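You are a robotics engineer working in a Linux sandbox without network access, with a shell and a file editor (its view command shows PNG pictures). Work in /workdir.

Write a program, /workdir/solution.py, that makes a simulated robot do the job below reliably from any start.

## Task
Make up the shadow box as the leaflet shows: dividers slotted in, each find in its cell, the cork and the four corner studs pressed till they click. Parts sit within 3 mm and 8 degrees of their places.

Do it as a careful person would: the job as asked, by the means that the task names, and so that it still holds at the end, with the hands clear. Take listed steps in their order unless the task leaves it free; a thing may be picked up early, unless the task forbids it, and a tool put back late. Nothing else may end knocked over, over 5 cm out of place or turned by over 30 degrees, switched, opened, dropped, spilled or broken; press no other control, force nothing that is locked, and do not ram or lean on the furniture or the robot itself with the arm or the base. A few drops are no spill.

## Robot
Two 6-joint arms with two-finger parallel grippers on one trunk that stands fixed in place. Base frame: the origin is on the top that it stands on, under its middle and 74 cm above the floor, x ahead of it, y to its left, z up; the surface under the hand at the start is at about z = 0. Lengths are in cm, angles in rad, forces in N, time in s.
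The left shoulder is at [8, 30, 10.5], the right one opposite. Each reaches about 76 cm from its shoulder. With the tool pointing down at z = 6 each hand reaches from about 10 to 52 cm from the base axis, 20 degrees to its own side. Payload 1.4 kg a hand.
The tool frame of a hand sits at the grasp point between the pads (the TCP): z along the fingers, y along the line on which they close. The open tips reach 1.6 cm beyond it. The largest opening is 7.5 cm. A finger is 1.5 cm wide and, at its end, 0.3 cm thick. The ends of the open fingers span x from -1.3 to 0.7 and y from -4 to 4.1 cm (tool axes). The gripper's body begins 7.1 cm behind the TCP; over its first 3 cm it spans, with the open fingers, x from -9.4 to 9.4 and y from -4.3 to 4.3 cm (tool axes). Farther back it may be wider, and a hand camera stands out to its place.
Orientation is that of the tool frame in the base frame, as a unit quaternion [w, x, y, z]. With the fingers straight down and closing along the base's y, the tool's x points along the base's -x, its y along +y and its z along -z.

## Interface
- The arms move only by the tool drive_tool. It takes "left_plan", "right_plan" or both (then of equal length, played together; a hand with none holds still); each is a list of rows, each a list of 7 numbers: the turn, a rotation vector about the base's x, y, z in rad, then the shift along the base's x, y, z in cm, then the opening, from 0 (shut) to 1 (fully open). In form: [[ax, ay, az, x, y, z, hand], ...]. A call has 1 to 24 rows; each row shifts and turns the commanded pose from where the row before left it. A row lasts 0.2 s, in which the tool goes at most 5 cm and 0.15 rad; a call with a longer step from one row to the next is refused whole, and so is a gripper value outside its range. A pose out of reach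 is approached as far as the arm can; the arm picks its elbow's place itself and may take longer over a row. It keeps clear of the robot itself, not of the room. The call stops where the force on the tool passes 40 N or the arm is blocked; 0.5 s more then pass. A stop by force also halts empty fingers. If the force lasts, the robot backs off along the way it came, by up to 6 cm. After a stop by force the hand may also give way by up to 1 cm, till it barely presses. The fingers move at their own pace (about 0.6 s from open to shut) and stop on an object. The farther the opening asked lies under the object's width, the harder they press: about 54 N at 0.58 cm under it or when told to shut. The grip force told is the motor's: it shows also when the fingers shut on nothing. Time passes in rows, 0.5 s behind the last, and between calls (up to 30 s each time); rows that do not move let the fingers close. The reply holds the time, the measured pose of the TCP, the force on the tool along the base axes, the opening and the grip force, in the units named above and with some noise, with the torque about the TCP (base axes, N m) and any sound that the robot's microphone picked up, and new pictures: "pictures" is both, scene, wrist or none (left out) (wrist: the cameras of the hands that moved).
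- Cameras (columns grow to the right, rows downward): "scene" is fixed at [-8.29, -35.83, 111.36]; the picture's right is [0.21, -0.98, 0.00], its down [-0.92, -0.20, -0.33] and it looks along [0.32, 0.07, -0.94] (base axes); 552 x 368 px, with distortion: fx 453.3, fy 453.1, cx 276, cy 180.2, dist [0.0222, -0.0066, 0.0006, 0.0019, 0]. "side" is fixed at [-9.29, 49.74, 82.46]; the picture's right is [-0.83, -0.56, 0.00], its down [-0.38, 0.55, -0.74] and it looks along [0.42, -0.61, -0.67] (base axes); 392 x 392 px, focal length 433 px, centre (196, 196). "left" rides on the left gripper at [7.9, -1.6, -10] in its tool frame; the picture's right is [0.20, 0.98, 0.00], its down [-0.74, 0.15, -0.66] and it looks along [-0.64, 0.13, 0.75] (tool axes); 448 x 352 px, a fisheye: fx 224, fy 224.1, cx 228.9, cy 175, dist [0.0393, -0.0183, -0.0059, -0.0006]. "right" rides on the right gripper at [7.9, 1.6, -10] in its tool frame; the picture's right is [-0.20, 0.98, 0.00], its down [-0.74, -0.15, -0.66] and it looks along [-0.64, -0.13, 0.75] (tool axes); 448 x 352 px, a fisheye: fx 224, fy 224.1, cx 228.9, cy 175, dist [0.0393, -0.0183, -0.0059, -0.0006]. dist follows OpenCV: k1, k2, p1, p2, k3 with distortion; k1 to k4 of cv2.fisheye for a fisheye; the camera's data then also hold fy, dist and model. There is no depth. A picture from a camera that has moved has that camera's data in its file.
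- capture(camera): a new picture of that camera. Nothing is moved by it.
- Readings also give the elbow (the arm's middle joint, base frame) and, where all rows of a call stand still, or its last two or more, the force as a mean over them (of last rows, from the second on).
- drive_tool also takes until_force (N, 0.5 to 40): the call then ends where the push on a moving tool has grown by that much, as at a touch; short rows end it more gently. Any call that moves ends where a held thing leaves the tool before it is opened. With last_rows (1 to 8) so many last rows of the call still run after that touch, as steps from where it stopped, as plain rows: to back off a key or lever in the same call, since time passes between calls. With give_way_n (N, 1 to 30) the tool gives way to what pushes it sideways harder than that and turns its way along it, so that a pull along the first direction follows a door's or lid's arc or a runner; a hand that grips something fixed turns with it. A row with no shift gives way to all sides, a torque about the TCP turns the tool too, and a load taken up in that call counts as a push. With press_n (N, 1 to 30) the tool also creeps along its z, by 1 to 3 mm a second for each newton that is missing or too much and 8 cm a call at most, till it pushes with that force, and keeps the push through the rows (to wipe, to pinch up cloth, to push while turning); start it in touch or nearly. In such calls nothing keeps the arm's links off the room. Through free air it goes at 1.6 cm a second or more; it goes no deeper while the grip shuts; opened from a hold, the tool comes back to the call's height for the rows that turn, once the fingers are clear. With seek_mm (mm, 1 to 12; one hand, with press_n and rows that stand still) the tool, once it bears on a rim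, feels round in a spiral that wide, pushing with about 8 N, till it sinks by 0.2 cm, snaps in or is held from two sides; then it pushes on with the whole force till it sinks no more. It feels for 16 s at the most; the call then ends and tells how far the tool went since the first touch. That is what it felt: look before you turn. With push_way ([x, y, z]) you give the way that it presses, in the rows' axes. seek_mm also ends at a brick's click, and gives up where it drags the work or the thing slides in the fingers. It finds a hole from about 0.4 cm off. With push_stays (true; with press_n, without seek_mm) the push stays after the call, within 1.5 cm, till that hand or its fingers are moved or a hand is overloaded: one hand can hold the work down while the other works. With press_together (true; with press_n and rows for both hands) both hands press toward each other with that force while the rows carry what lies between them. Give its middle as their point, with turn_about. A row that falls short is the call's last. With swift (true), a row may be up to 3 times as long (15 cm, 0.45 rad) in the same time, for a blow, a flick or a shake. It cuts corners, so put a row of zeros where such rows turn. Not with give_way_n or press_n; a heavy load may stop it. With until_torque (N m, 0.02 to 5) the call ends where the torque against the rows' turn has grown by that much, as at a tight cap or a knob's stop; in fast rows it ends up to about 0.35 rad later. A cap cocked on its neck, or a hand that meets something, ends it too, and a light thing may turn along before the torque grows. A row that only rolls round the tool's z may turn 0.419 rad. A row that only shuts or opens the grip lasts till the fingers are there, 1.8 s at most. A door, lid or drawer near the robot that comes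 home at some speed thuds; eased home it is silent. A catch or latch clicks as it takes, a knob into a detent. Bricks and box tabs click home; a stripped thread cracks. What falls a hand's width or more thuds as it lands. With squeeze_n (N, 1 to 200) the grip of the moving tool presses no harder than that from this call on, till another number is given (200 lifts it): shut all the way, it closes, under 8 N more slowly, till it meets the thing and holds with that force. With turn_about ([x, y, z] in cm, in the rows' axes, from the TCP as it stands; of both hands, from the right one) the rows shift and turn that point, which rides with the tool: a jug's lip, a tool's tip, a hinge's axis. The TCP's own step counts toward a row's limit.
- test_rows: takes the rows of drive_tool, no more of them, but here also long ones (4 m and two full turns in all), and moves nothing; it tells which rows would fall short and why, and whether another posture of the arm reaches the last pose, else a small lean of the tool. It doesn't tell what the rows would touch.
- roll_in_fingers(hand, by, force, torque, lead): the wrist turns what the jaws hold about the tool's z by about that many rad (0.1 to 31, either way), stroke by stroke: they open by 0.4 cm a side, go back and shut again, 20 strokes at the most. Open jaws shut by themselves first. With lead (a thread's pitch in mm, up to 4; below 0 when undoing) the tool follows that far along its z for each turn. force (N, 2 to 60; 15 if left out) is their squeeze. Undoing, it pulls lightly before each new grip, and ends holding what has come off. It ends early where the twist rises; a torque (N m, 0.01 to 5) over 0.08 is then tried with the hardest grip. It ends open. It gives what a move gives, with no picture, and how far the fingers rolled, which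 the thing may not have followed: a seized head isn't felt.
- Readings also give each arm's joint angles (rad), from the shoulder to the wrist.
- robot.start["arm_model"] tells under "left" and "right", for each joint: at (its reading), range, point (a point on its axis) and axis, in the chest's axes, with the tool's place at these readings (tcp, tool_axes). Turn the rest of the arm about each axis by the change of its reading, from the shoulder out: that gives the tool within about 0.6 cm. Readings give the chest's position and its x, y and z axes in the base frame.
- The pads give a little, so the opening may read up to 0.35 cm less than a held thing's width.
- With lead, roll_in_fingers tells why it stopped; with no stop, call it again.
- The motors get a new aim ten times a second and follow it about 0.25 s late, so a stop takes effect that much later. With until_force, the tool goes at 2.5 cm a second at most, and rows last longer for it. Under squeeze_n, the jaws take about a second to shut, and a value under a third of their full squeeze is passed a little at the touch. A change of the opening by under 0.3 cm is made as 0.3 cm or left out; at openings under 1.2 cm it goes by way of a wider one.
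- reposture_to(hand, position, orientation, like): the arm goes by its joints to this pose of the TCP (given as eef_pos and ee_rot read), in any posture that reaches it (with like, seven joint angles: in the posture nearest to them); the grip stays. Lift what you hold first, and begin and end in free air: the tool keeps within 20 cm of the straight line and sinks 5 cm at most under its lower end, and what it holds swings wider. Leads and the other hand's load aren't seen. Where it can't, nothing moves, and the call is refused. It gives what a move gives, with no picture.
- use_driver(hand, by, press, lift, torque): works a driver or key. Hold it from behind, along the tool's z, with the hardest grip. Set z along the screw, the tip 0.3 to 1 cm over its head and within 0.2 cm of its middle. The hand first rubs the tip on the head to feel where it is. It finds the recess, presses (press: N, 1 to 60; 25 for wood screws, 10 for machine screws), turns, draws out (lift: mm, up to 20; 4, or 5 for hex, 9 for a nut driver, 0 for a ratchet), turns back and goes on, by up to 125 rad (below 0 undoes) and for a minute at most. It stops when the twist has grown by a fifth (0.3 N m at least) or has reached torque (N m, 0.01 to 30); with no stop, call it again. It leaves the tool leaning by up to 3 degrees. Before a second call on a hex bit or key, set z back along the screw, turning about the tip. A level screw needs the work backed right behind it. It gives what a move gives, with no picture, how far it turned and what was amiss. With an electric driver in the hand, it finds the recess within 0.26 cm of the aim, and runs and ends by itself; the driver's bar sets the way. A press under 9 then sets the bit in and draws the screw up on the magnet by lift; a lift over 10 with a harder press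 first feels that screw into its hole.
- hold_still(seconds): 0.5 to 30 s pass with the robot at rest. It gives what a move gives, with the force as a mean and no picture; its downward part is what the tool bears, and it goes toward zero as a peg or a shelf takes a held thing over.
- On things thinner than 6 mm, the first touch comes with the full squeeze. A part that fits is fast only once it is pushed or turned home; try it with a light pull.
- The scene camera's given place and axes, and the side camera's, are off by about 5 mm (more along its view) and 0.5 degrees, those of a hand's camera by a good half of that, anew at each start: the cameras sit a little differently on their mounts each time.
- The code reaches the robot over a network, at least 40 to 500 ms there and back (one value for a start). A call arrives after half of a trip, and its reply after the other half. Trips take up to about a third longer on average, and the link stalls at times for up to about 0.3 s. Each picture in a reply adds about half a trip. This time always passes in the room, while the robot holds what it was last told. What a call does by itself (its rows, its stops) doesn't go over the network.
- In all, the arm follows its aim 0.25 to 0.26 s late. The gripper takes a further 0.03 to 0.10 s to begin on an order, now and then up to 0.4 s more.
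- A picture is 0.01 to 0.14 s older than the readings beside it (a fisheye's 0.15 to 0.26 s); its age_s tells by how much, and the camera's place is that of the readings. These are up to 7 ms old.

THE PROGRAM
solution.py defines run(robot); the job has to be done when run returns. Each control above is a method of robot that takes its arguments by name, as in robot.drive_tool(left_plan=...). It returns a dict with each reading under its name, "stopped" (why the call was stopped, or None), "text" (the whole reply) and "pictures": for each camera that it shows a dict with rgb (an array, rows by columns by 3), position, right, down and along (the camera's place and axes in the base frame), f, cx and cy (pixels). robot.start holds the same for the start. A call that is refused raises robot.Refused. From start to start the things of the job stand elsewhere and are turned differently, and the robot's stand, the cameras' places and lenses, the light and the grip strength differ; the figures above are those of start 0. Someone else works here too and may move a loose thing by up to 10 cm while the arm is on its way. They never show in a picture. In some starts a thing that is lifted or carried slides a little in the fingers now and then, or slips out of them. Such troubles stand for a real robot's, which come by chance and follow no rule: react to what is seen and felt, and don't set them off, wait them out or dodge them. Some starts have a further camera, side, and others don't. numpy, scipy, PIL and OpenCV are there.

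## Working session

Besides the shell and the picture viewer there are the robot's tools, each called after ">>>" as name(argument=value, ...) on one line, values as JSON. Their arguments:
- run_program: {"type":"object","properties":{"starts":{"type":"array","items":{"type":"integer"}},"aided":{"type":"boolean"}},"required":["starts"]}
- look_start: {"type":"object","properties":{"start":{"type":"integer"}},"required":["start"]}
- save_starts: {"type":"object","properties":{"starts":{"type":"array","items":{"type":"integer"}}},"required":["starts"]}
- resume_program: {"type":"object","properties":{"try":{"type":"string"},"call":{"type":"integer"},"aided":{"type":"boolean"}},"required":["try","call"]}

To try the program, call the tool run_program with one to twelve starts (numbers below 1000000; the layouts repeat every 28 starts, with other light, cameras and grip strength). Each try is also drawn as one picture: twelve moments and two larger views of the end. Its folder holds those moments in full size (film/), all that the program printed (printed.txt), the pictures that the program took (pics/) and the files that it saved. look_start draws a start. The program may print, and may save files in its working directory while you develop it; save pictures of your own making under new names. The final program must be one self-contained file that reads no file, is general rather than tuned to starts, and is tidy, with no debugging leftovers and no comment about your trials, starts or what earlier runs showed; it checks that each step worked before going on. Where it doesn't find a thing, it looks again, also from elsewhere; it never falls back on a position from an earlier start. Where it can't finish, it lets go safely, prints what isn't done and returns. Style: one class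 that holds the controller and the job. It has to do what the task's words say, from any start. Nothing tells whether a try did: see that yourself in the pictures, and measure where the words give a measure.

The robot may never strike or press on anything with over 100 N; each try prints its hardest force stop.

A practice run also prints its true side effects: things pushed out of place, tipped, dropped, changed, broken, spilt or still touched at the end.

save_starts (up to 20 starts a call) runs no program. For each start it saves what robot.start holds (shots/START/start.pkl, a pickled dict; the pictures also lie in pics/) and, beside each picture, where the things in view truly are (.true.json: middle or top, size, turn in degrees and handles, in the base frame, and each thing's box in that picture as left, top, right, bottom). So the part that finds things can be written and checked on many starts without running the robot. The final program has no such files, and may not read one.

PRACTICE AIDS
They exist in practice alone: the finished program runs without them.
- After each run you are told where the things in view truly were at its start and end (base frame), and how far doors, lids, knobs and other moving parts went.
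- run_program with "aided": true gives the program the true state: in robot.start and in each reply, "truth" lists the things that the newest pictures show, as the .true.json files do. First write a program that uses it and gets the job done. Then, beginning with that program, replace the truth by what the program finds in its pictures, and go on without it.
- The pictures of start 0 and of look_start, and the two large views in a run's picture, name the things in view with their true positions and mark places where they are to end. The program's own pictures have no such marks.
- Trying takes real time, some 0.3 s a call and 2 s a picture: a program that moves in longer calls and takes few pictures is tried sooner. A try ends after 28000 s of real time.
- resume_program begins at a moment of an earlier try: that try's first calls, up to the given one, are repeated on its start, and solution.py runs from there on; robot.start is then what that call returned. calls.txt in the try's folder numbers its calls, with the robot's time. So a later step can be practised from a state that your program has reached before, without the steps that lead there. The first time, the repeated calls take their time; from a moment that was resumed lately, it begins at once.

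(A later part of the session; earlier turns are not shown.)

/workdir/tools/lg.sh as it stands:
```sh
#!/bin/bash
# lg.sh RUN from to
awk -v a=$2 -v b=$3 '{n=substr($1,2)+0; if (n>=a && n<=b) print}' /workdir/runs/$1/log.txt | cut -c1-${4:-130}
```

```bash
cd /workdir; grep "PLAN short\|measure short\|close " runs/045_start284/log.txt | head -8 | cut -c1-130; tools/lg.sh 045_start284 100 126 | grep -v "settle True\|box share" | cut -c1-120; python tools/show.py 045_start284 1 0 4 120 125 214 218 223 226 228 232 && python - <<'E'
import cv2
a=cv2.imread('/workdir/v/a.png'); cv2.imwrite('/workdir/v/a.png',cv2.resize(a,None,fx=.85,fy=.85,interpolation=cv2.INTER_AREA))
E
```

```text
#58 t144  close True 0.31 53.5 [-0.07 0.00 -0.02]
#73 t168 PLAN short divider left lean 0 hold -2.3 cost 1.2 w0.4/2.4 lead 0 gap 9.5 from [26 23] to [16 -2] 
#75 t172  measure short divider 0.67 [0.65 0.05 0.01 -0.01]
#80 t180  close True 0.31 52.8 [-0.05 0.00 0.04]
#232 t465 PLAN short divider left lean 0 hold 1.5 cost 1.0 w0.4/2.4 lead 0 gap 6.1 from [21 23] to [16 -2] 
#234 t470  measure short divider 0.89 [0.13 -0.09 -0.12 -0.01]
#239 t477  close True 0.31 52.8 [0.02 -0.00 0.09]
#252 t497 PLAN short divider left lean 0 hold 1.5 cost 1.2 w0.4/2.4 lead 0 gap 13.8 from [30 23] to [21 -3] 
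#100 t220  glide ease  err [0.00 -0.00 0.11] F [0 -2 1] 
#101 t221  glide rise  err [0.02 0.13 -0.68] F [0 2 -2] 
#101 t221 SQUARE_UP
#105 t232  glide square_up 13 err [-0.22 0.55 -0.50] F [1 -0 14] 
#106 t233  glide ease  err [0.03 0.00 0.09] F [-1 1 2] 
#108 t237  glide feel_table  err [-0.01 0.02 0.14] F [1 -0 3] 
#109 t238  glide feel_table  err [-0.05 -0.05 0.57] F [2 -1 6] 
#109 t238  table -0.43
#110 t239  glide rise  err [-0.16 0.09 -0.69] F [0 -0 -1] 
#110 t239  BLOCKED excess -0.43 
#110 t239   square_up -> None 
#112 t245  held merit 0.61 [-0.13 0.01 0.01] [0 0 -1]  
#114 t247  held merit 0.58 0.67 [0.23 0.01 -0.24] [2 96 1] SLID miss [0.22 0.11 3.20] -3
#117 t251  held merit 0.59 0.76 [0.30 -0.00 -0.15] [1 82 -7] SLID miss [0.35 0.02 3.86] -5
#120 t256  held merit 0.47 0.70 [0.01 0.00 0.03] [-3 117 -2] SLID miss [0.17 0.12 3.00] -0
#126 t268  glide lower_to  err [-0.04 0.07 0.58] F [0 -1 8] miss [0.03 0.07 2.02] 3
```

View /workdir/v/a.png

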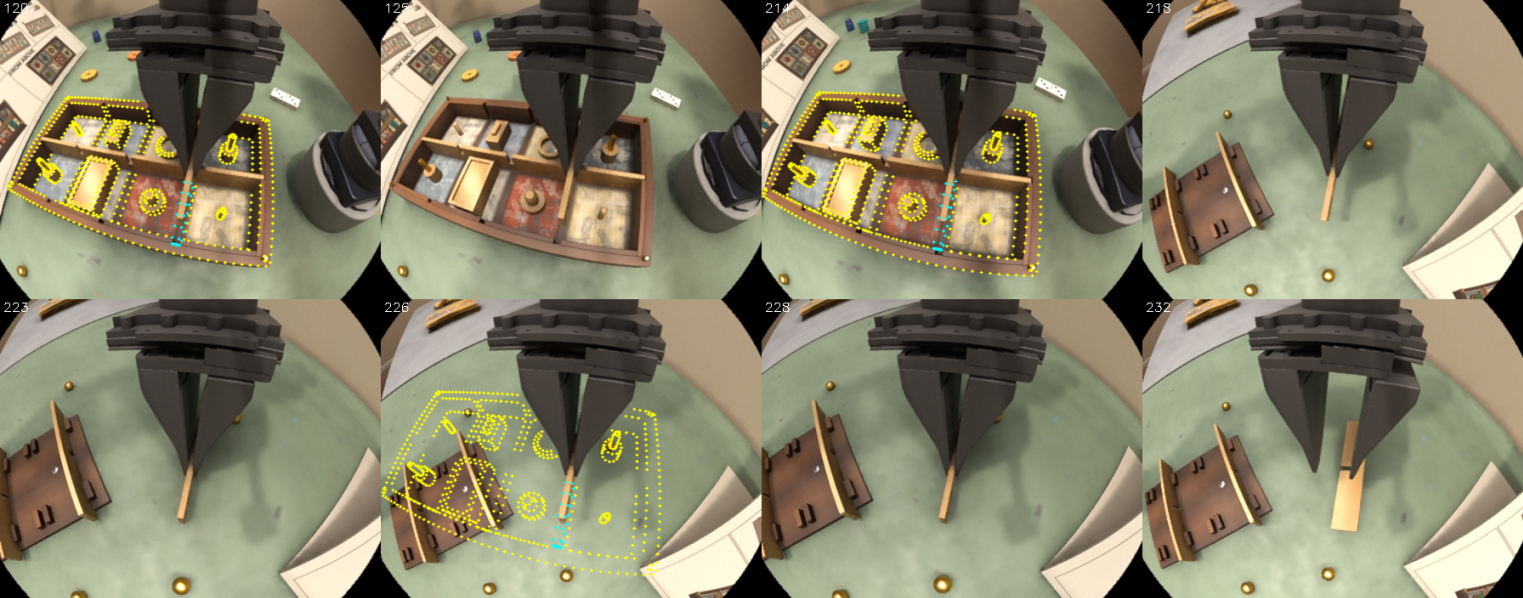

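```bash
cd /workdir; cat src/p_pick.py
```

```text
    # ---- picking up

    def hover(self, hand, stance, grip=None):
        """Go above a stance and take a picture; None where the arm doesn't get there."""
        self.park(OTHER[hand])
        view = self.look_from(hand, self.angles_for(hand, shifted(stance.low, stance.lift)), grip, stance.way_in)
        if view is None and (self.held is None or self.holding()):
            self.shun(hand, stance, UNREACHABLE)
        return view

    def shun(self, hand, stance, price):
        """Make a stance that didn't work, and those like it, dearer."""
        self.shunned.append((hand, stance.ends[0], price))

    def approach(self, parts):
        """Plan the next move for one of these parts and go above it. Returns the plan with a picture, or None."""
        for _ in range(10):
            plan = self.plan_for(parts)
            if plan is None:
                break
            plan.view = self.hover(plan.hand, plan.pick, plan.pick.opening)
            if plan.view:
                return plan
        return None

    def sight(self, part, view):
        """Measure in a near view where a part and its neighbours stand.

        Returns how much higher than reckoned the part seems to stand, or None where it doesn't show.
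        """
        height = None
        for each in self.parts:
            kind, expected = each.kind, each.pose
            if expected is not None and norm(expected[:2, 3] - part.pose[:2, 3]) < (0.1 if kind.racked else 7):
                on_table = not kind.racked and not self.in_box(expected)
                found = self.measure(each, view, expected, 2.0, 0.08 if kind.racked else np.pi, 0.6 if on_table else 0.15)
                twins = [other.pose for other in self.parts if other.kind is kind and other is not each and other.pose is not None]
                if found.rating > FOUND and all(norm(twin[:2, 3] - found.place[:2, 3]) > 1 for twin in twins):
                    each.pose = levelled(found.place, (found.place if kind.racked else expected)[2, 3])
                    height = found.place[2, 3] - each.pose[2, 3] if each is part else height
        return height

    def feel_table(self, hand, T):
        """Let the fingers or what they hold down on the table, expected at tool pose T. Returns how much higher it lies, or None."""
        if not self.settle(hand, raised(T, 1.1), 0.3):
            return None
        for depth in (0.55, 1.0, 1.45, 1.9, 2.35):
            moved = self.glide(hand, raised(T, -depth), step=0.5, still=1, picture=True)
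            height, borne = self.tool(hand)[2, 3] - T[2, 3], self.reply[hand + "_force"][2] > 2
            if height + depth > (0.3 if borne or depth > 1 else 0.85) or not moved:
                return height if moved or height < 0.3 else None
        return None

    def rise(self, hand, lead=(0, 0), **options):
        """Go up, and aside by lead, till the fingers and what they hold are clear of what lies on the table."""
        T, height = shifted(self.tool(hand), (*lead, 0)), CARRY_HEIGHT
        lowest = (T @ self.held.pose)[2, 3] if self.held else apply(T, TIP_CORNERS)[:, 2].min()
        while lowest < height and joint_margin(self.angles_for(hand, raised(T, height - lowest))) < 0.01:
            T = shifted(T, np.r_[SHOULDER[hand][:2] - T[:2, 3], 0] * 0.01)
            height -= 0.05
        options = {"step": 1.6, **options}
        if lowest >= height or self.glide(hand, raised(T, height - lowest), **options):
            return True
        away = T[:2, 3] - min([(0, 0), *[SHOULDER[side][:2] for side in HANDS]], key=lambda foot: norm(T[:2, 3] - foot))
        return not self.reply["stopped"] and self.glide(hand, shifted(T, (*away * 2.5 / norm(away), height - lowest)), **options)

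    def pick_up(self, plan):
        """From above the plan's part, take it in the fingers and lift it. Tells whether it is held."""
        hand, part, kind, planned = plan.hand, plan.part, plan.part.kind, plan.part.pose
        height = self.sight(part, plan.view)
        if height is None:
            self.shun(hand, plan.pick, 1)
            self.look_again(part, plan.view)
            if part.pose is not None and norm(offset(planned, part.pose)[:2]) < 2:
                self.mistrust(part)
            return False
        where = part.pose = min((part.pose @ spin for spin in kind.spins), key=lambda T: abs(offset(planned, T)[5]))
        if self.gap_to_things(apply(where @ plan.grip, finger_cloud(plan.pick.opening)), part).min() < 0.1 - 0.1 * self.in_box(where) \
                or (abs(offset(planned, where)) > (1.5, 1.5, 1, 1, 1, 0.2)).any():
            return False
        where = self.straddle(plan, raised(where, height))
        if where is not None and self.settle(hand, where @ plan.grip, 0.1, upright=1):
            if self.close_on(plan, where):
                part.pose, part.misses = None, 0
                self.rise(hand, plan.pick.lift[:2], step=0.9 if kind.racked else 1.6, still=1, picture=True)
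                if self.holding():
                    self.fit_held(self.look(hand))
                return self.holding()
            self.mistrust(part)
        self.shun(hand, plan.pick, 2)
        self.drive(hand, grip=plan.pick.opening)
        self.rise(hand, plan.pick.lift[:2])
        return False

    def straddle(self, plan, where):
        """Bring the open fingers down beside a part seen at this pose. Returns its pose as felt and seen there, or None.

        Where the robot's body keeps the fingers from feeling the table, a tall part is taken by sight alone.
        """
        hand, part, kind = plan.hand, plan.part, plan.part.kind
        on_table = not kind.racked and not self.in_box(where)
        height = self.feel_table(hand, raised(where @ plan.grip, -kind.band[0])) if on_table else None
        by_touch = height is not None
        if by_touch:
            sight = plan.view.camera[:3, 3] - where[:3, 3]
            where = shifted(where, height * sight / sight[2])
        elif on_table and (kind.band[0] < 0.5 or "out of reach" not in self.reply["text"]):
            return None
        elif not self.settle(hand, raised(where @ plan.grip, 0.3), 0.15):
            return None
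        plan.doubt = 0.25 * (on_table and not by_touch)
        found = self.measure(part, self.look(hand), where, 0.6 + 0.4 * by_touch, 0.05, 0.02 if by_touch else 0.1)
        if found.rating > GLIMPSED:
            where = levelled(found.place, (where if by_touch else found.place)[2, 3])
        between = abs(offset(self.tool(hand), where @ plan.grip)[1]) < (plan.pick.opening - plan.width) / 2 + 0.25
        return where if between and (found.rating > GLIMPSED or by_touch) else None

    def close_on(self, plan, where):
        """Shut the fingers on a part at this pose. Tells whether they hold something of its width."""
        hand, kind = plan.hand, plan.part.kind
        self.drive(hand, grip=0, still=2, squeeze_n=200 if kind.pressed or kind.racked else 25)
        ideal = inverse(plan.grip)
        shift = (inverse(self.tool(hand)) @ where)[:3, 3] - ideal[:3, 3]
        self.held = Record(part=plan.part, hand=hand, width=plan.width, pose=shifted(ideal, shift * (1, 0, 1)), doubt=plan.doubt, taps=0)
        self.clicked = None
        if not self.holding():
            self.held = None
        return self.held is not None

    def holding(self):
        width, opening = self.held.width, self.reply[self.held.hand + "_opening"]
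        return max(0.1, width - 0.55) < opening < width + 0.3

    def shove(self, part):
        """Push a flat part out of a corner where no grip reaches it. Tells whether that was done."""
        planned = part.pose
        if planned is None or part.kind.height > 1 or self.in_box(planned) or self.plans_between(part, planned, [planned]):
            return False
        plan = self.shove_plan(part)
        view = plan and self.hover(plan.hand, plan.stance, plan.stance.opening)
        height = self.sight(part, view) if view else None
        if height is None:
            return False
        T = shifted(plan.stance.low, part.pose[:3, 3] - planned[:3, 3] + (0, 0, height))
        height = self.feel_table(plan.hand, raised(T, -part.kind.band[0]))
        if height is not None:
            T = raised(T, height + 0.3 - part.kind.band[0])
            for length, step in ((0, 1), (SHOVE + 1, 0.6), (SHOVE, 1)):
                self.glide(plan.hand, shifted(T, plan.way * length), step=step, still=1)
            part.pose = shifted(part.pose, plan.way * SHOVE)
        self.rise(plan.hand)
        return height is not None

    def lose(self):
        """Give up the part in the fingers, which has slipped out, and look for it below them."""
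        hand, part = self.held.hand, self.held.part
        part.pose, self.held = levelled(self.tool(hand) @ self.held.pose), None
        self.rise(hand)
        self.drive(hand, grip=FULL_OPENING, still=2, squeeze_n=200, picture=True)
        self.look_again(part, self.look(hand))

    def mistrust(self, part):
        """Note that a part couldn't be taken where it was seen. The third time, hold that to be something else."""
        part.misses += 1
        if part.misses >= 3 and part.pose is not None and not self.in_box(part.pose):
            self.mirages.append((part.kind, part.pose[:2, 3]))
            part.pose, part.misses = None, 0

    def look_again(self, part, view):
        """Find a part that isn't where it was expected: in this view, then in new ones round that place."""
        expected = part.pose
        if self.search(part, [view], expected) < FOUND and not self.search(part, [view, *self.sweep(expected)], expected):
            self.mirages.append((part.kind, expected[:2, 3]))
            self.search(part, self.views)

    def look_everywhere(self, kind):
        """Picture the table anew. Look afresh for the parts of this kind, and for others that don't show where they were."""
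        self.views = self.sweep() or self.views
        for part in self.parts:
            if part.pose is not None and not self.in_box(part.pose):
                if part.kind is kind or self.rate_candidate(part, part.pose, self.views)[0] < GLIMPSED:
                    part.pose = None
        self.take_stock(self.views)
        if any(part.kind is kind and self.place_of(part) is None for part in self.parts):
            self.mirages.clear()
```

```bash
cd /workdir; cat src/q_put.py
```

```text
    # ---- putting in

    def match_held(self, view, spread, steps):
        """The held part's best fit in a picture, starting from each [shift, turn] about the spot where it is pinched."""
        held, kind = self.held, self.held.part.kind
        eye = inverse(self.mount(held.hand))
        expected, tool = eye @ held.pose, inverse(held.pose)
        brightness = np.median(sample(view.image, project(view.lens, apply(expected, kind.face))[None]))
        bare = Record(image=view.image * np.float32(np.clip(60 / (brightness + 1), 1, 3)), tones=view.tones, lens=view.lens,
                      clear=np.full_like(view.clear, 255))
        fingers = [(fingers_model(held.width - 0.1), eye)]
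        pinch = flat_pose(*apply(tool, (0, 0, 1))[:2], np.arctan2(-tool[0, 1], tool[1, 1]), kind.band[1] - 0.4)

        def moved(step):
            return nudged(pinch, step) @ inverse(pinch)

        _, J = linearised(lambda step: offset(np.eye(4), moved(step)), np.zeros(6))
        spread = J @ np.diag(np.array(spread) ** 2) @ J.T
        fits = [fit(bare, kind.solid, expected, spread, (2.5, 2, 1.5, 1.5), expected @ moved(step), fingers) for step in steps]
        for found in fits:
            found.shift = norm(offset(expected @ pinch, found.pose @ pinch)[:3])
            likeness = (stands_out if kind.pressed else looks_like)(kind, bare, found.pose)
            found.merit = found.share * (0.4 + 0.6 * likeness) - 0.1 * found.shift + 0.4 * kind.pressed * max(0.0, 0.2 - found.shift)
        return max(fits, key=lambda each: each.merit)

    def fit_held(self, view):
        """Correct the held part's pose in the tool's axes by a picture, also where it has slid in the fingers."""
        held, kind = self.held, self.held.part.kind
        yaw = 0.01 if kind.period == np.pi else 0.04 if kind.period else 1e-4
        found = self.match_held(view, [0.2, 0.03, 0.01, 0.006, 0.012, yaw], [(x, 0, 0, 0, 0, 0) for x in np.linspace(-0.5, 0.5, 9)])
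        if found.shift > 0.22 or found.merit < 0.6:
            steps = [(x, 0, z, 0, pitch / kind.radius, 0) for x in np.linspace(-0.9, 0.9, 7) for z in (0.3, 0.1, -0.1, -0.35, -0.6)
                     for pitch in ((-0.3, 0, 0.3) if kind.racked else (0,))]
            slid = self.match_held(view, [0.4, 0.03, 0.3, 0.01, 0.15 if kind.racked else 0.04, yaw], steps)
            if slid.merit > max(0.6, found.merit + (0.15 if found.shift < 0.22 else -0.05)) and max(slid.shift, found.shift) > 0.22:
                found, held.doubt = slid, 0.3
        if found.merit > min(0.6, 0.35 + found.shift / 3):
            held.pose = self.mount(held.hand) @ found.pose
            if kind.pressed and found.shift > 0.6:
                held.taps = len(TAPS)  # too near the pads' edge to be pressed; it has to be taken anew

    def sight_box(self, view):
        """The box's pose as this picture shows it, even if it was moved; None where it doesn't show."""
        def fitted(shift, turn):
            others = [(part.kind.solid, inverse(view.camera) @ part.pose) for part in self.parts
                      if part.seat is None and part.pose is not None and shift < 1]
            if self.held:
                others.append((self.held.part.kind.solid, inverse(self.mount(view.hand)) @ self.held.pose))
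            self.covariance[BOX_STATE, BOX_STATE] += np.diag([shift, shift, turn, 0]) ** 2
            return self.fit_box(view, others)

        found = fitted(0.05, 0.003)
        if found.share < 0.76:
            covariance = self.covariance.copy()
            elsewhere = fitted(4, 0.1)
            if elsewhere.good and elsewhere.share > found.share + 0.08:
                self.learn([elsewhere.clue])
                view.camera = self.camera(view.hand, view.q)
                found = fitted(0.2, 0.02)
            else:
                self.covariance = covariance
        if not found.good:
            return None
        self.learn([found.clue])
        view.camera = self.camera(view.hand, view.q)
        return view.camera @ found.pose

    def find_box_again(self, hand):
        """Look for the box from other places. Tells whether it was found."""
        for q in self.box_views(hand, 4):
            view = self.look_from(hand, q)
            if view and self.sight_box(view) is not None:
                return True
        return False

    def stance_with_load(self, where):
        """The best way for the hand to stand with the held part at this pose, or None."""
        return self.stance(self.held.hand, self.held.part, where, Record(width=self.held.width, pose=inverse(self.held.pose)))

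    def deliver(self, goal):
        """Carry the held part to its goal in the box, put it in and let go. Tells whether it is in."""
        held, hand, kind = self.held, self.held.hand, self.held.part.kind
        for _ in range(8):
            expected = self.box()
            stance = self.stance_with_load(expected @ goal) if self.holding() and held.taps < len(TAPS) else None
            if stance is None:
                return False
            view = self.hover(hand, stance)
            if view is None or not self.holding():
                continue
            held.seat, held.opening, held.box = goal @ stance.spin, stance.opening, self.sight_box(view)
            if held.box is None and not self.find_box_again(hand):
                return False
            if held.box is not None and norm(offset(expected @ held.seat, self.box() @ held.seat)[:2]) < 1.5:
                self.fit_held(view)
                if self.insert() or self.clicked:
                    self.let_go(stance.opening)
                    held.part.seat, held.part.home = goal, bool(self.clicked) or not kind.pressed
                    return True
                self.ease(hand)
                self.rise(hand)
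                if kind.racked:
                    self.square_up()
                if norm(offset(expected, self.box())[:2]) > 1.5:
                    held.taps = 0
                elif not kind.racked or held.taps > 2:
                    self.shun(hand, stance, 2)
                    return False
        return False

    def tool_at(self, height, aside=(0, 0)):
        """The tool's pose with the held part this high over its seat, and aside of it along the fingers' width and across."""
        T = self.held.box @ self.held.seat @ inverse(self.held.pose)
        return shifted(T, apply(flat_pose(0, 0, yaw_of(T)), (*aside, height)))

    def miss(self):
        """How far the held part lies from its seat, in the seat's axes."""
        return offset(self.held.box @ self.held.seat, self.tool(self.held.hand) @ self.held.pose)

    def look_closely(self):
        """Measure the box and the held part anew. Returns how much that changes the tool's goal."""
        view, before = self.look(self.held.hand), self.tool_at(0)
        self.held.box = self.sight_box(view)
        if self.held.box is None or not self.holding():
            return np.inf
        self.fit_held(view)
        return norm(offset(before, self.tool_at(0))[:3])

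    def lower_to(self, height, aside):
        return self.glide(self.held.hand, self.tool_at(max(height - self.held.doubt, -0.45), aside), step=0.3, still=1)

    def insert(self):
        """Let the held part down into its seat, tapping round it where it doesn't go in. Tells whether it is in."""
        held, hand, kind = self.held, self.held.hand, self.held.part.kind
        depth, lever, shallow = kind.entry - held.seat[2, 3], kind.radius * kind.racked, kind.shallow
        for _ in range(3):
            change = self.look_closely() if self.settle(hand, self.tool_at(depth + 0.45 + held.doubt), 0.3, lever) else np.inf
            if change > 1.5:
                return False
            if change < 0.3:
                break
        while held.taps < len(TAPS):
            aside, slack, went_in = TAPS[held.taps] * (2 if kind.pressed else 1), 0.015 * held.taps, False
            held.taps += 1
            if not (self.settle(hand, self.tool_at(depth + 0.3 + held.doubt, aside), kind.play, lever)
                    and self.lower_to(depth - 0.75, aside)):
                return False
            entered, height = depth - (0.33 if kind.racked else 0.28 if kind.pressed else min(0.15, depth / 2)), self.miss()[2]
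            if kind.racked and (height > depth - 0.55 or self.reply[hand + "_force"][2] > 3):
                self.lower_to(depth - 0.4, aside)
                self.wiggle(0.25 + slack)
                self.lower_to(depth - 0.75, aside)
                entered = np.clip(height - 0.2, depth - 0.62, entered)
            elif (slack or shallow) and height > entered and not self.clicked:
                self.wiggle(0.25 + slack)
            touch, excess = self.tool(hand), self.miss()[2] - entered - slack
            if excess > (0.35 if shallow else 0.18 if kind.pressed else 0) and not self.clicked:
                self.bear_on(self.miss()[2] - depth)
            elif kind.pressed:
                self.press(touch, hard=excess < 0)
                if self.clicked is not None:
                    return self.fasten(touch)
                went_in = excess < 0 and self.miss()[2] > -0.6
                if not went_in and self.tool(hand)[2, 3] < touch[2, 3] - 0.2:
                    held.taps = len(TAPS)  # it has slid in the fingers and has to be taken anew
            else:
                went_in = self.work_in(aside, 0.2 + slack + held.doubt + 0.25 * shallow, min(0.5, depth / 4))
                if kind.racked or (went_in and not shallow and norm(self.miss()[:2]) < 0.45):
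                    return went_in
                self.ease(hand)
            if self.look_closely() > 1.5:
                return False
            if went_in and norm(self.miss()[:2]) < (0.14 + slack if shallow else 0.3):
                return not kind.pressed or self.fasten(touch)
        return False

    def work_in(self, aside, enough, enough_if_firm):
        """Push the held part down till it stops, and wiggle it where that is too soon. Tells whether it got low enough."""
        for push in (3, 5, 7):
            before = np.inf
            while 0.05 < self.miss()[2] < before - 0.45:
                before = self.miss()[2]
                if not self.glide(self.held.hand, self.tool_at(max(before - 0.8, -0.45), aside), push, step=0.5, still=1):
                    return False
            stop = self.miss()[2]
            if stop > enough and push < 7:
                self.wiggle(0.3)
            if self.miss()[2] < enough or (push == 3 and stop - 0.07 < self.miss()[2] < enough_if_firm):
                return True
        return False

    def wiggle(self, radius):
        """Circle the held part round where it is aimed at, and turn it to and fro unless it is round."""
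        hand, twist = self.held.hand, 0.06 * radius * (self.held.part.kind.period > 1)
        centre, place = self.aim[hand], pose(self.aim[hand][:3, 3])
        circling = [place @ flat_pose(radius * np.cos(angle), radius * np.sin(angle), twist * np.sin(1.5 * angle)) @ inverse(place) @ centre
                    for angle in np.linspace(0, 4 * np.pi, 19)]
        self.drive(hand, [*circling, centre], still=1)

    def bear_on(self, excess):
        """Correct a slid part's pose along the camera's line of sight, as it touches what it seems to lie above by excess."""
        held = self.held
        if abs(excess) < 3 * held.doubt:
            sight = (inverse(held.pose) @ self.mount(held.hand))[:3, 3]
            held.pose, held.doubt = held.pose @ pose(-excess * sight / sight[2]), 0.0

    def press(self, touch, hard=True):
        """Press the held part on from the tool's pose at the first touch, harder and harder till it clicks, then only lightly."""
        hand, T = self.held.hand, raised(touch, -0.3)
        for push in (6, 12, 18, 21.5, 25, 29) if hard else (6, 12, 18):
            if self.clicked or not self.glide(hand, T, push, step=0.6, still=1):
                break
        self.glide(hand, T, 1, step=0.8)

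    def fasten(self, touch):
        """Open the fingers round a pressed part; while it isn't home then, grip it anew where it stands and press again."""
        hand = self.held.hand
        for higher in (0.2, 0.3, 0.1, None):
            self.drive(hand, grip=self.held.opening, still=2)
            if self.clicked or higher is None or not self.settle(hand, raised(touch, higher), 0.1, upright=1):
                return True
            self.drive(hand, grip=0, still=2)
            self.press(raised(touch, higher))

    def ease(self, hand):
        """Take back the push on the tool."""
        self.glide(hand, self.tool(hand), step=1.5)

    def let_go(self, opening, steadying=False):
        """Ease the push, open the fingers and leave upward. Returns where the part was left.

        When steadying, the fingers first open only so far that a part which rocks can't tip over between them.
        """
        hand = self.held.hand
        self.ease(hand)
        where = self.tool(hand) @ self.held.pose
        if steadying:
            self.drive(hand, grip=self.held.width + 0.8, still=3)
        self.drive(hand, grip=opening, still=1)
        self.held = None
        self.rise(hand, step=1.0, still=1, picture=True)
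        return where

    def over_table(self, target=None):
        """Take the held part over the target, then over one free spot after another. Yields its pose there, the stance and a view."""
        held, hand = self.held, self.held.hand
        spots, here = self.free_spots(held.part), self.tool(hand) @ held.pose
        strain = (norm(spots - SHOULDER[hand][:2], axis=1) - 33) ** 2 / 4 + norm(spots - here[:2, 3], axis=1)
        turns = np.arange(0, held.part.kind.period + 0.01, np.pi / 4)
        for where in [target] * (target is not None) + [flat_pose(*spots[i], yaw) for i in np.argsort(strain)[:40:2] for yaw in turns]:
            stance = self.room_round(held.part, where) > 1.7 and self.stance_with_load(where)
            view = stance and self.hover(hand, stance)
            if not self.holding():
                return
            if view:
                yield where @ stance.spin, stance, view

    def square_up(self):
        """Press the held divider on the table, which turns it back where it has pivoted in the fingers, and feel how high it is held."""
        hand = self.held.hand
        for where, _, _ in self.over_table():
            T = where @ inverse(self.held.pose)
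            pressed = self.settle(hand, raised(T, 2.0), 0.3) and self.glide(hand, T, 13, step=0.4, still=2)
            self.ease(hand)
            height = self.feel_table(hand, T) if pressed else None
            self.rise(hand)
            if height is not None:
                self.held.doubt = 0.4
                return self.bear_on(height)

    def set_down(self, target=None):
        """Set the held part down on the table, at the target or else at a free spot. Tells whether it stands there."""
        held, hand = self.held, self.held.hand
        for where, stance, view in self.over_table(target):
            self.fit_held(view)
            if self.feel_table(hand, where @ inverse(held.pose)) is not None:
                held.part.pose = levelled(self.let_go(stance.opening, steadying=True))
                return True
            self.rise(hand)
        return False
```

```bash
cd /workdir; cat src/o_plan.py; cat tools/replay.py
```

```text
    # ---- planning

    def stance(self, hand, part, where, grip):
        """The best way for the hand to stand at a part at this pose, spun as the part allows, or None.

        The hand comes from straight above or, where the robot's body is in the way, slantwise along the fingers' width.
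        """
        kind, in_box, options = part.kind, self.in_box(where), []
        blank = self.blank_view(hand, grip.width) if in_box else None
        for spin in kind.spins:
            T = where @ spin @ grip.pose
            low = self.angles_for(hand, raised(T, -0.3))
            slack = guard_gap(low, grip.width + 1.3) if joint_margin(low) > 0.04 else -1
            for lead in (0, 3, -3) if slack > -0.5 else ():
                lift = np.array([lead * T[1, 1], -lead * T[0, 1], CARRY_HEIGHT - where[2, 3]])
                high = self.angles_for(hand, shifted(T, lift + (0, 0, 0.3)))
                margin = min(joint_margin(low), joint_margin(high))
                least = min(slack, guard_gap(high, grip.width + 1.3)) if margin > 0.04 else -1
                if least > -0.5:
                    cost = 0.06 / margin + 0.15 * low[5] ** 2 + 0.5 * (low[4] - np.pi / 2) ** 2 + 3 * max(0.0, 1.5 - least) ** 2
                    cost += 0.1 * abs(lead) + sum(price for side, q, price in self.shunned
                                                  if side == hand and norm(q - low) < (0.15 if price == UNREACHABLE else 0.3))
                    if in_box:
                        cost += 0.3 / (0.03 + self.shows(T @ self.mount(hand), blank, apply(self.box(), CELL_POINTS)).mean())
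                    options.append(Record(cost=cost, spin=spin, low=T, lift=lift, ends=(low, high), way_in=[low], tight=least < 1.5))
                if in_box or kind.racked or self.held or least > 1.2 or (margin <= 0.04 and slack > 3):
                    break
        best = None
        for option in sorted(options, key=lambda each: each.cost):
            if option.cost > (best.cost if best else UNREACHABLE):
                break
            gaps = np.min([self.clearances(hand, q, PARKED, loaded=False) for q in option.ends], 0)
            if (gaps > LEAST_ROOM).all():
                self.fit_fingers(option, part, grip, in_box)
                option.cost += max(0.0, 1.5 - gaps.min()) + np.maximum(0.2 - gaps, 0) @ (0, 6, 2, 0, 0)
                option.cost += 0 if in_box else 3 * self.hidden_share(hand, option.low, kind, where)
                if kind.pressed and in_box:
                    give = self.give(hand, option.ends[0])
                    room = guard_gap(option.ends[0] - 22 * give, grip.width)
                    option.way_in.append(option.ends[0] - 18 * give)
                    option.cost += 25 * max(0.0, 18 * norm(give) - 0.2) + 3 * max(0.0, 0.5 - room) ** 2
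                    option.cost += 5 * (norm(option.low[:2, 2]) > np.sin(25 * DEG))
                best = cheapest([best, option.cost < UNREACHABLE and option])
        return best

    def fit_fingers(self, stance, part, grip, in_box):
        """Give a stance the opening that best keeps the fingers off other things, and add what that costs."""
        choices, least = [], -0.15 if self.held else 0.05 if in_box else 0.2
        for spare, price in ((2.0, 3 * stance.tight), (1.3, 0.2), (0.8, 0.6)):
            fingers = apply(stance.low, finger_cloud(grip.width + spare))
            if stance.lift[:2].any():
                fingers = np.vstack([fingers + stance.lift * share for share in (0, 0.2, 0.4)])
            gap = self.gap_to_things(fingers, part).min()
            choices.append((price + 3 * max(0.0, 0.45 - gap) if gap > least else UNREACHABLE, grip.width + spare))
            if gap > 0.45 and price < 1:
                break
        stance.cost, stance.opening = stance.cost + min(choices)[0], min(choices)[1]

    def hidden_share(self, hand, T, kind, where):
        """How much of a part the box hides from the camera of a tool at this pose."""
        back = inverse(self.box())
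        return hides(BOX, (back @ T @ self.mount(hand))[:3, 3], apply(back @ where, kind.face[::3] * (1, 1, 0.7))).mean()

    def known_stance(self, hand, part, where, grip):
        key = hand, id(part), where.tobytes(), id(grip)
        if key not in self.stances:
            self.stances[key] = self.stance(hand, part, where, grip)
        return self.stances[key]

    def plans_between(self, part, source, targets, hands=HANDS):
        """The best plan that takes a part from the source pose to one of the target poses with one hand, or None."""
        best = None
        for grip in GRIPS[part.kind.name]:
            if best and best.cost < grip.price + 1.5:
                break
            for hand in hands:
                pick = self.known_stance(hand, part, source, grip)
                if pick and not (best and best.cost < grip.price + pick.cost + 0.3):
                    for index, target in enumerate(targets):
                        put = self.known_stance(hand, part, target, grip)
                        best = cheapest([best, put and Record(
                            cost=grip.price + pick.cost + put.cost, part=part, hand=hand, pick=pick, width=grip.width,
                            grip=pick.spin @ grip.pose, index=index, target=target, seat=None, doubt=0.0)])
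        return best

    def free_seats(self, kind):
        return [seat for seat in kind.goals if not any(part.seat is seat for part in self.parts)]

    def direct_plan(self, part, source):
        seats = self.free_seats(part.kind)
        plan = self.plans_between(part, source, [self.box() @ seat for seat in seats])
        if plan:
            plan.seat = seats[plan.index]
        return plan

    def free_spots(self, part):
        """Spots (x, y) on the table with room for the part and the fingers."""
        spots = GRID[::2, ::2].reshape(-1, 2)
        spots = spots[self.open_table(spots, part.kind.radius + 2.5)]
        return spots[self.gap_to_things(np.c_[spots, np.full(len(spots), 0.25)], part) > min(5.9, part.kind.radius + 2.5)]

    def room_round(self, part, where):
        """About how far a part at this pose on the table would be from other things."""
        return self.gap_to_things(apply(raised(where, 0.25), part.kind.face * (1, 1, 0)), part).min() - 0.3

    def relay_plan(self, part):
        """A plan that sets a part down on the table where it can be taken on to its seat, or None."""
        kind, seat, spots = part.kind, self.box() @ self.free_seats(part.kind)[0], self.free_spots(part)
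        options, plans = [], []
        for first in HANDS:
            for second in HANDS:
                ends = ((first, part.pose), (second, seat))
                reaches = [norm(where[:2, 3] - SHOULDER[hand][:2]) for hand, where in ends]
                strain = sum((norm(spots - SHOULDER[hand][:2], axis=1) - np.clip(reach, 28, 40)) ** 2 / 30
                             + (np.maximum(reach - 42, 0) / 4) ** 2 for (hand, _), reach in zip(ends, reaches))
                options += [(strain[i], first, spots[i]) for i in np.argsort(strain)[:12] if max(reaches) < 68]
        for _, hand, spot in sorted(options, key=lambda option: option[0]):
            for yaw in np.arange(0, kind.period, np.pi / 4) if kind.period > 1 else [0]:
                where = flat_pose(*spot, yaw)
                plan = self.room_round(part, where) > 1.7 and self.plans_between(part, part.pose, [where], [hand])
                onward = plan and self.direct_plan(part, where)
                if onward:
                    plan.cost += onward.cost + 1
                    plans.append(plan)
            if len(plans) > 8 or any(plan.cost < 7 for plan in plans):
                break
        return cheapest(plans)

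    def shove_plan(self, part):
        """The best plan to push a flat part to where it can be gripped, with the fingers nearly shut, or None."""
        kind, plans = part.kind, []
        unspun = Record(kind=Record(**{**vars(kind), "spins": kind.spins[:1]}))
        pushes = [(hand, Record(width=0.0, pose=hold_pose(kind, (0, -kind.radius - 1.5, 0, yaw), lean)))
                  for hand in HANDS for yaw in np.arange(4) * np.pi / 2 for lean in LEANS]
        for heading in np.arange(12) * np.pi / 6:
            track = flat_pose(*part.pose[:2, 3], heading)
            lane = [shifted(part.pose, track[:3, 0] * length) for length in np.linspace(1, SHOVE, 4)]
            clear = min(self.room_round(part, where) for where in lane) > 0.3 and self.open_table(lane[-1][:2, 3], kind.radius + 1)
            onward = clear and self.plans_between(part, lane[-1], lane[-1:])
            for hand, grip in pushes if onward else ():
                stance = self.stance(hand, unspun, track, grip)
                way = [stance and self.angles_for(hand, shifted(stance.low, track[:3, 0] * length))
                       for length in np.linspace(2, SHOVE + 1, 3)]
                if all(joint_margin(q) > 0.04 and guard_gap(q, stance.opening) > 0.3
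                       and (self.clearances(hand, q, PARKED) > LEAST_ROOM).all() for q in way):
                    stance.way_in += way
                    plans.append(Record(cost=stance.cost + onward.cost / 2, hand=hand, stance=stance, way=track[:3, 0]))
        return cheapest(plans)

    def plan_for(self, parts):
        """The best next move for one of these parts of one kind."""
        self.stances.clear()
        plan = cheapest(self.direct_plan(part, part.pose) for part in parts)
        return plan if plan and plan.cost < 7 else cheapest([plan, *map(self.relay_plan, parts)])
# helpers to look at recorded runs with the job's state from the snapshots
from dev import *
import glob,re
def snaps(run): return sorted((int(re.search(r'snap_(\d+)',f).group(1)),f) for f in glob.glob(f'/workdir/runs/{run}/snap_*'))
_C={}
def calls_of(run):
    if run not in _C: _C.clear(); _C[run]=calls(f'/workdir/runs/{run}/calls.pkl')
    return _C[run]
def job_at(run,n,after=False):
    C=calls_of(run); S=snaps(run); f=([f for m,f in S if m>=n] or [S[-1][1]])[0] if after else [f for m,f in S if m<n][-1]
    job=ShadowBoxJob(Record(start=C[0][2])); d=pickle.load(open(f,'rb')); job.__dict__.update(d)
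    for p in job.parts:
        k=[k for k in KINDS if k.name==p.kind.name][0]
        if p.seat is not None: p.seat=min(k.goals,key=lambda g:norm(g[:2,3]-p.seat[:2,3]))
        p.kind=k
    if job.held and isinstance(job.held.part,int): job.held.part=job.parts[job.held.part]
    return job
def view_at(job,run,n):
    C=calls_of(run); m=n
    while 'time' not in C[m][2]: m-=1
    job.reply=C[m][2]
    while not C[n][2].get('pictures'): n-=1
    name,p=list(C[n][2]['pictures'].items())[0]; return job.view_of(name,p)
def log_of(run):
    out=[]; kind=hand=None
    for l in open(f'/workdir/runs/{run}/log.txt'):
        m=re.match(r'#(\d+) t\d+ +(.*)',l)
        if not m: continue
        p=re.match(r'PLAN (.*) (left|right) lean',m.group(2))
        if p: kind=[k for k in KINDS if k.name==p.group(1)][0]; hand=p.group(2)
        out.append((int(m.group(1)),m.group(2),kind,hand))
    return out
def fits_of(run): return calls(f'/workdir/runs/{run}/fits.pkl')
```

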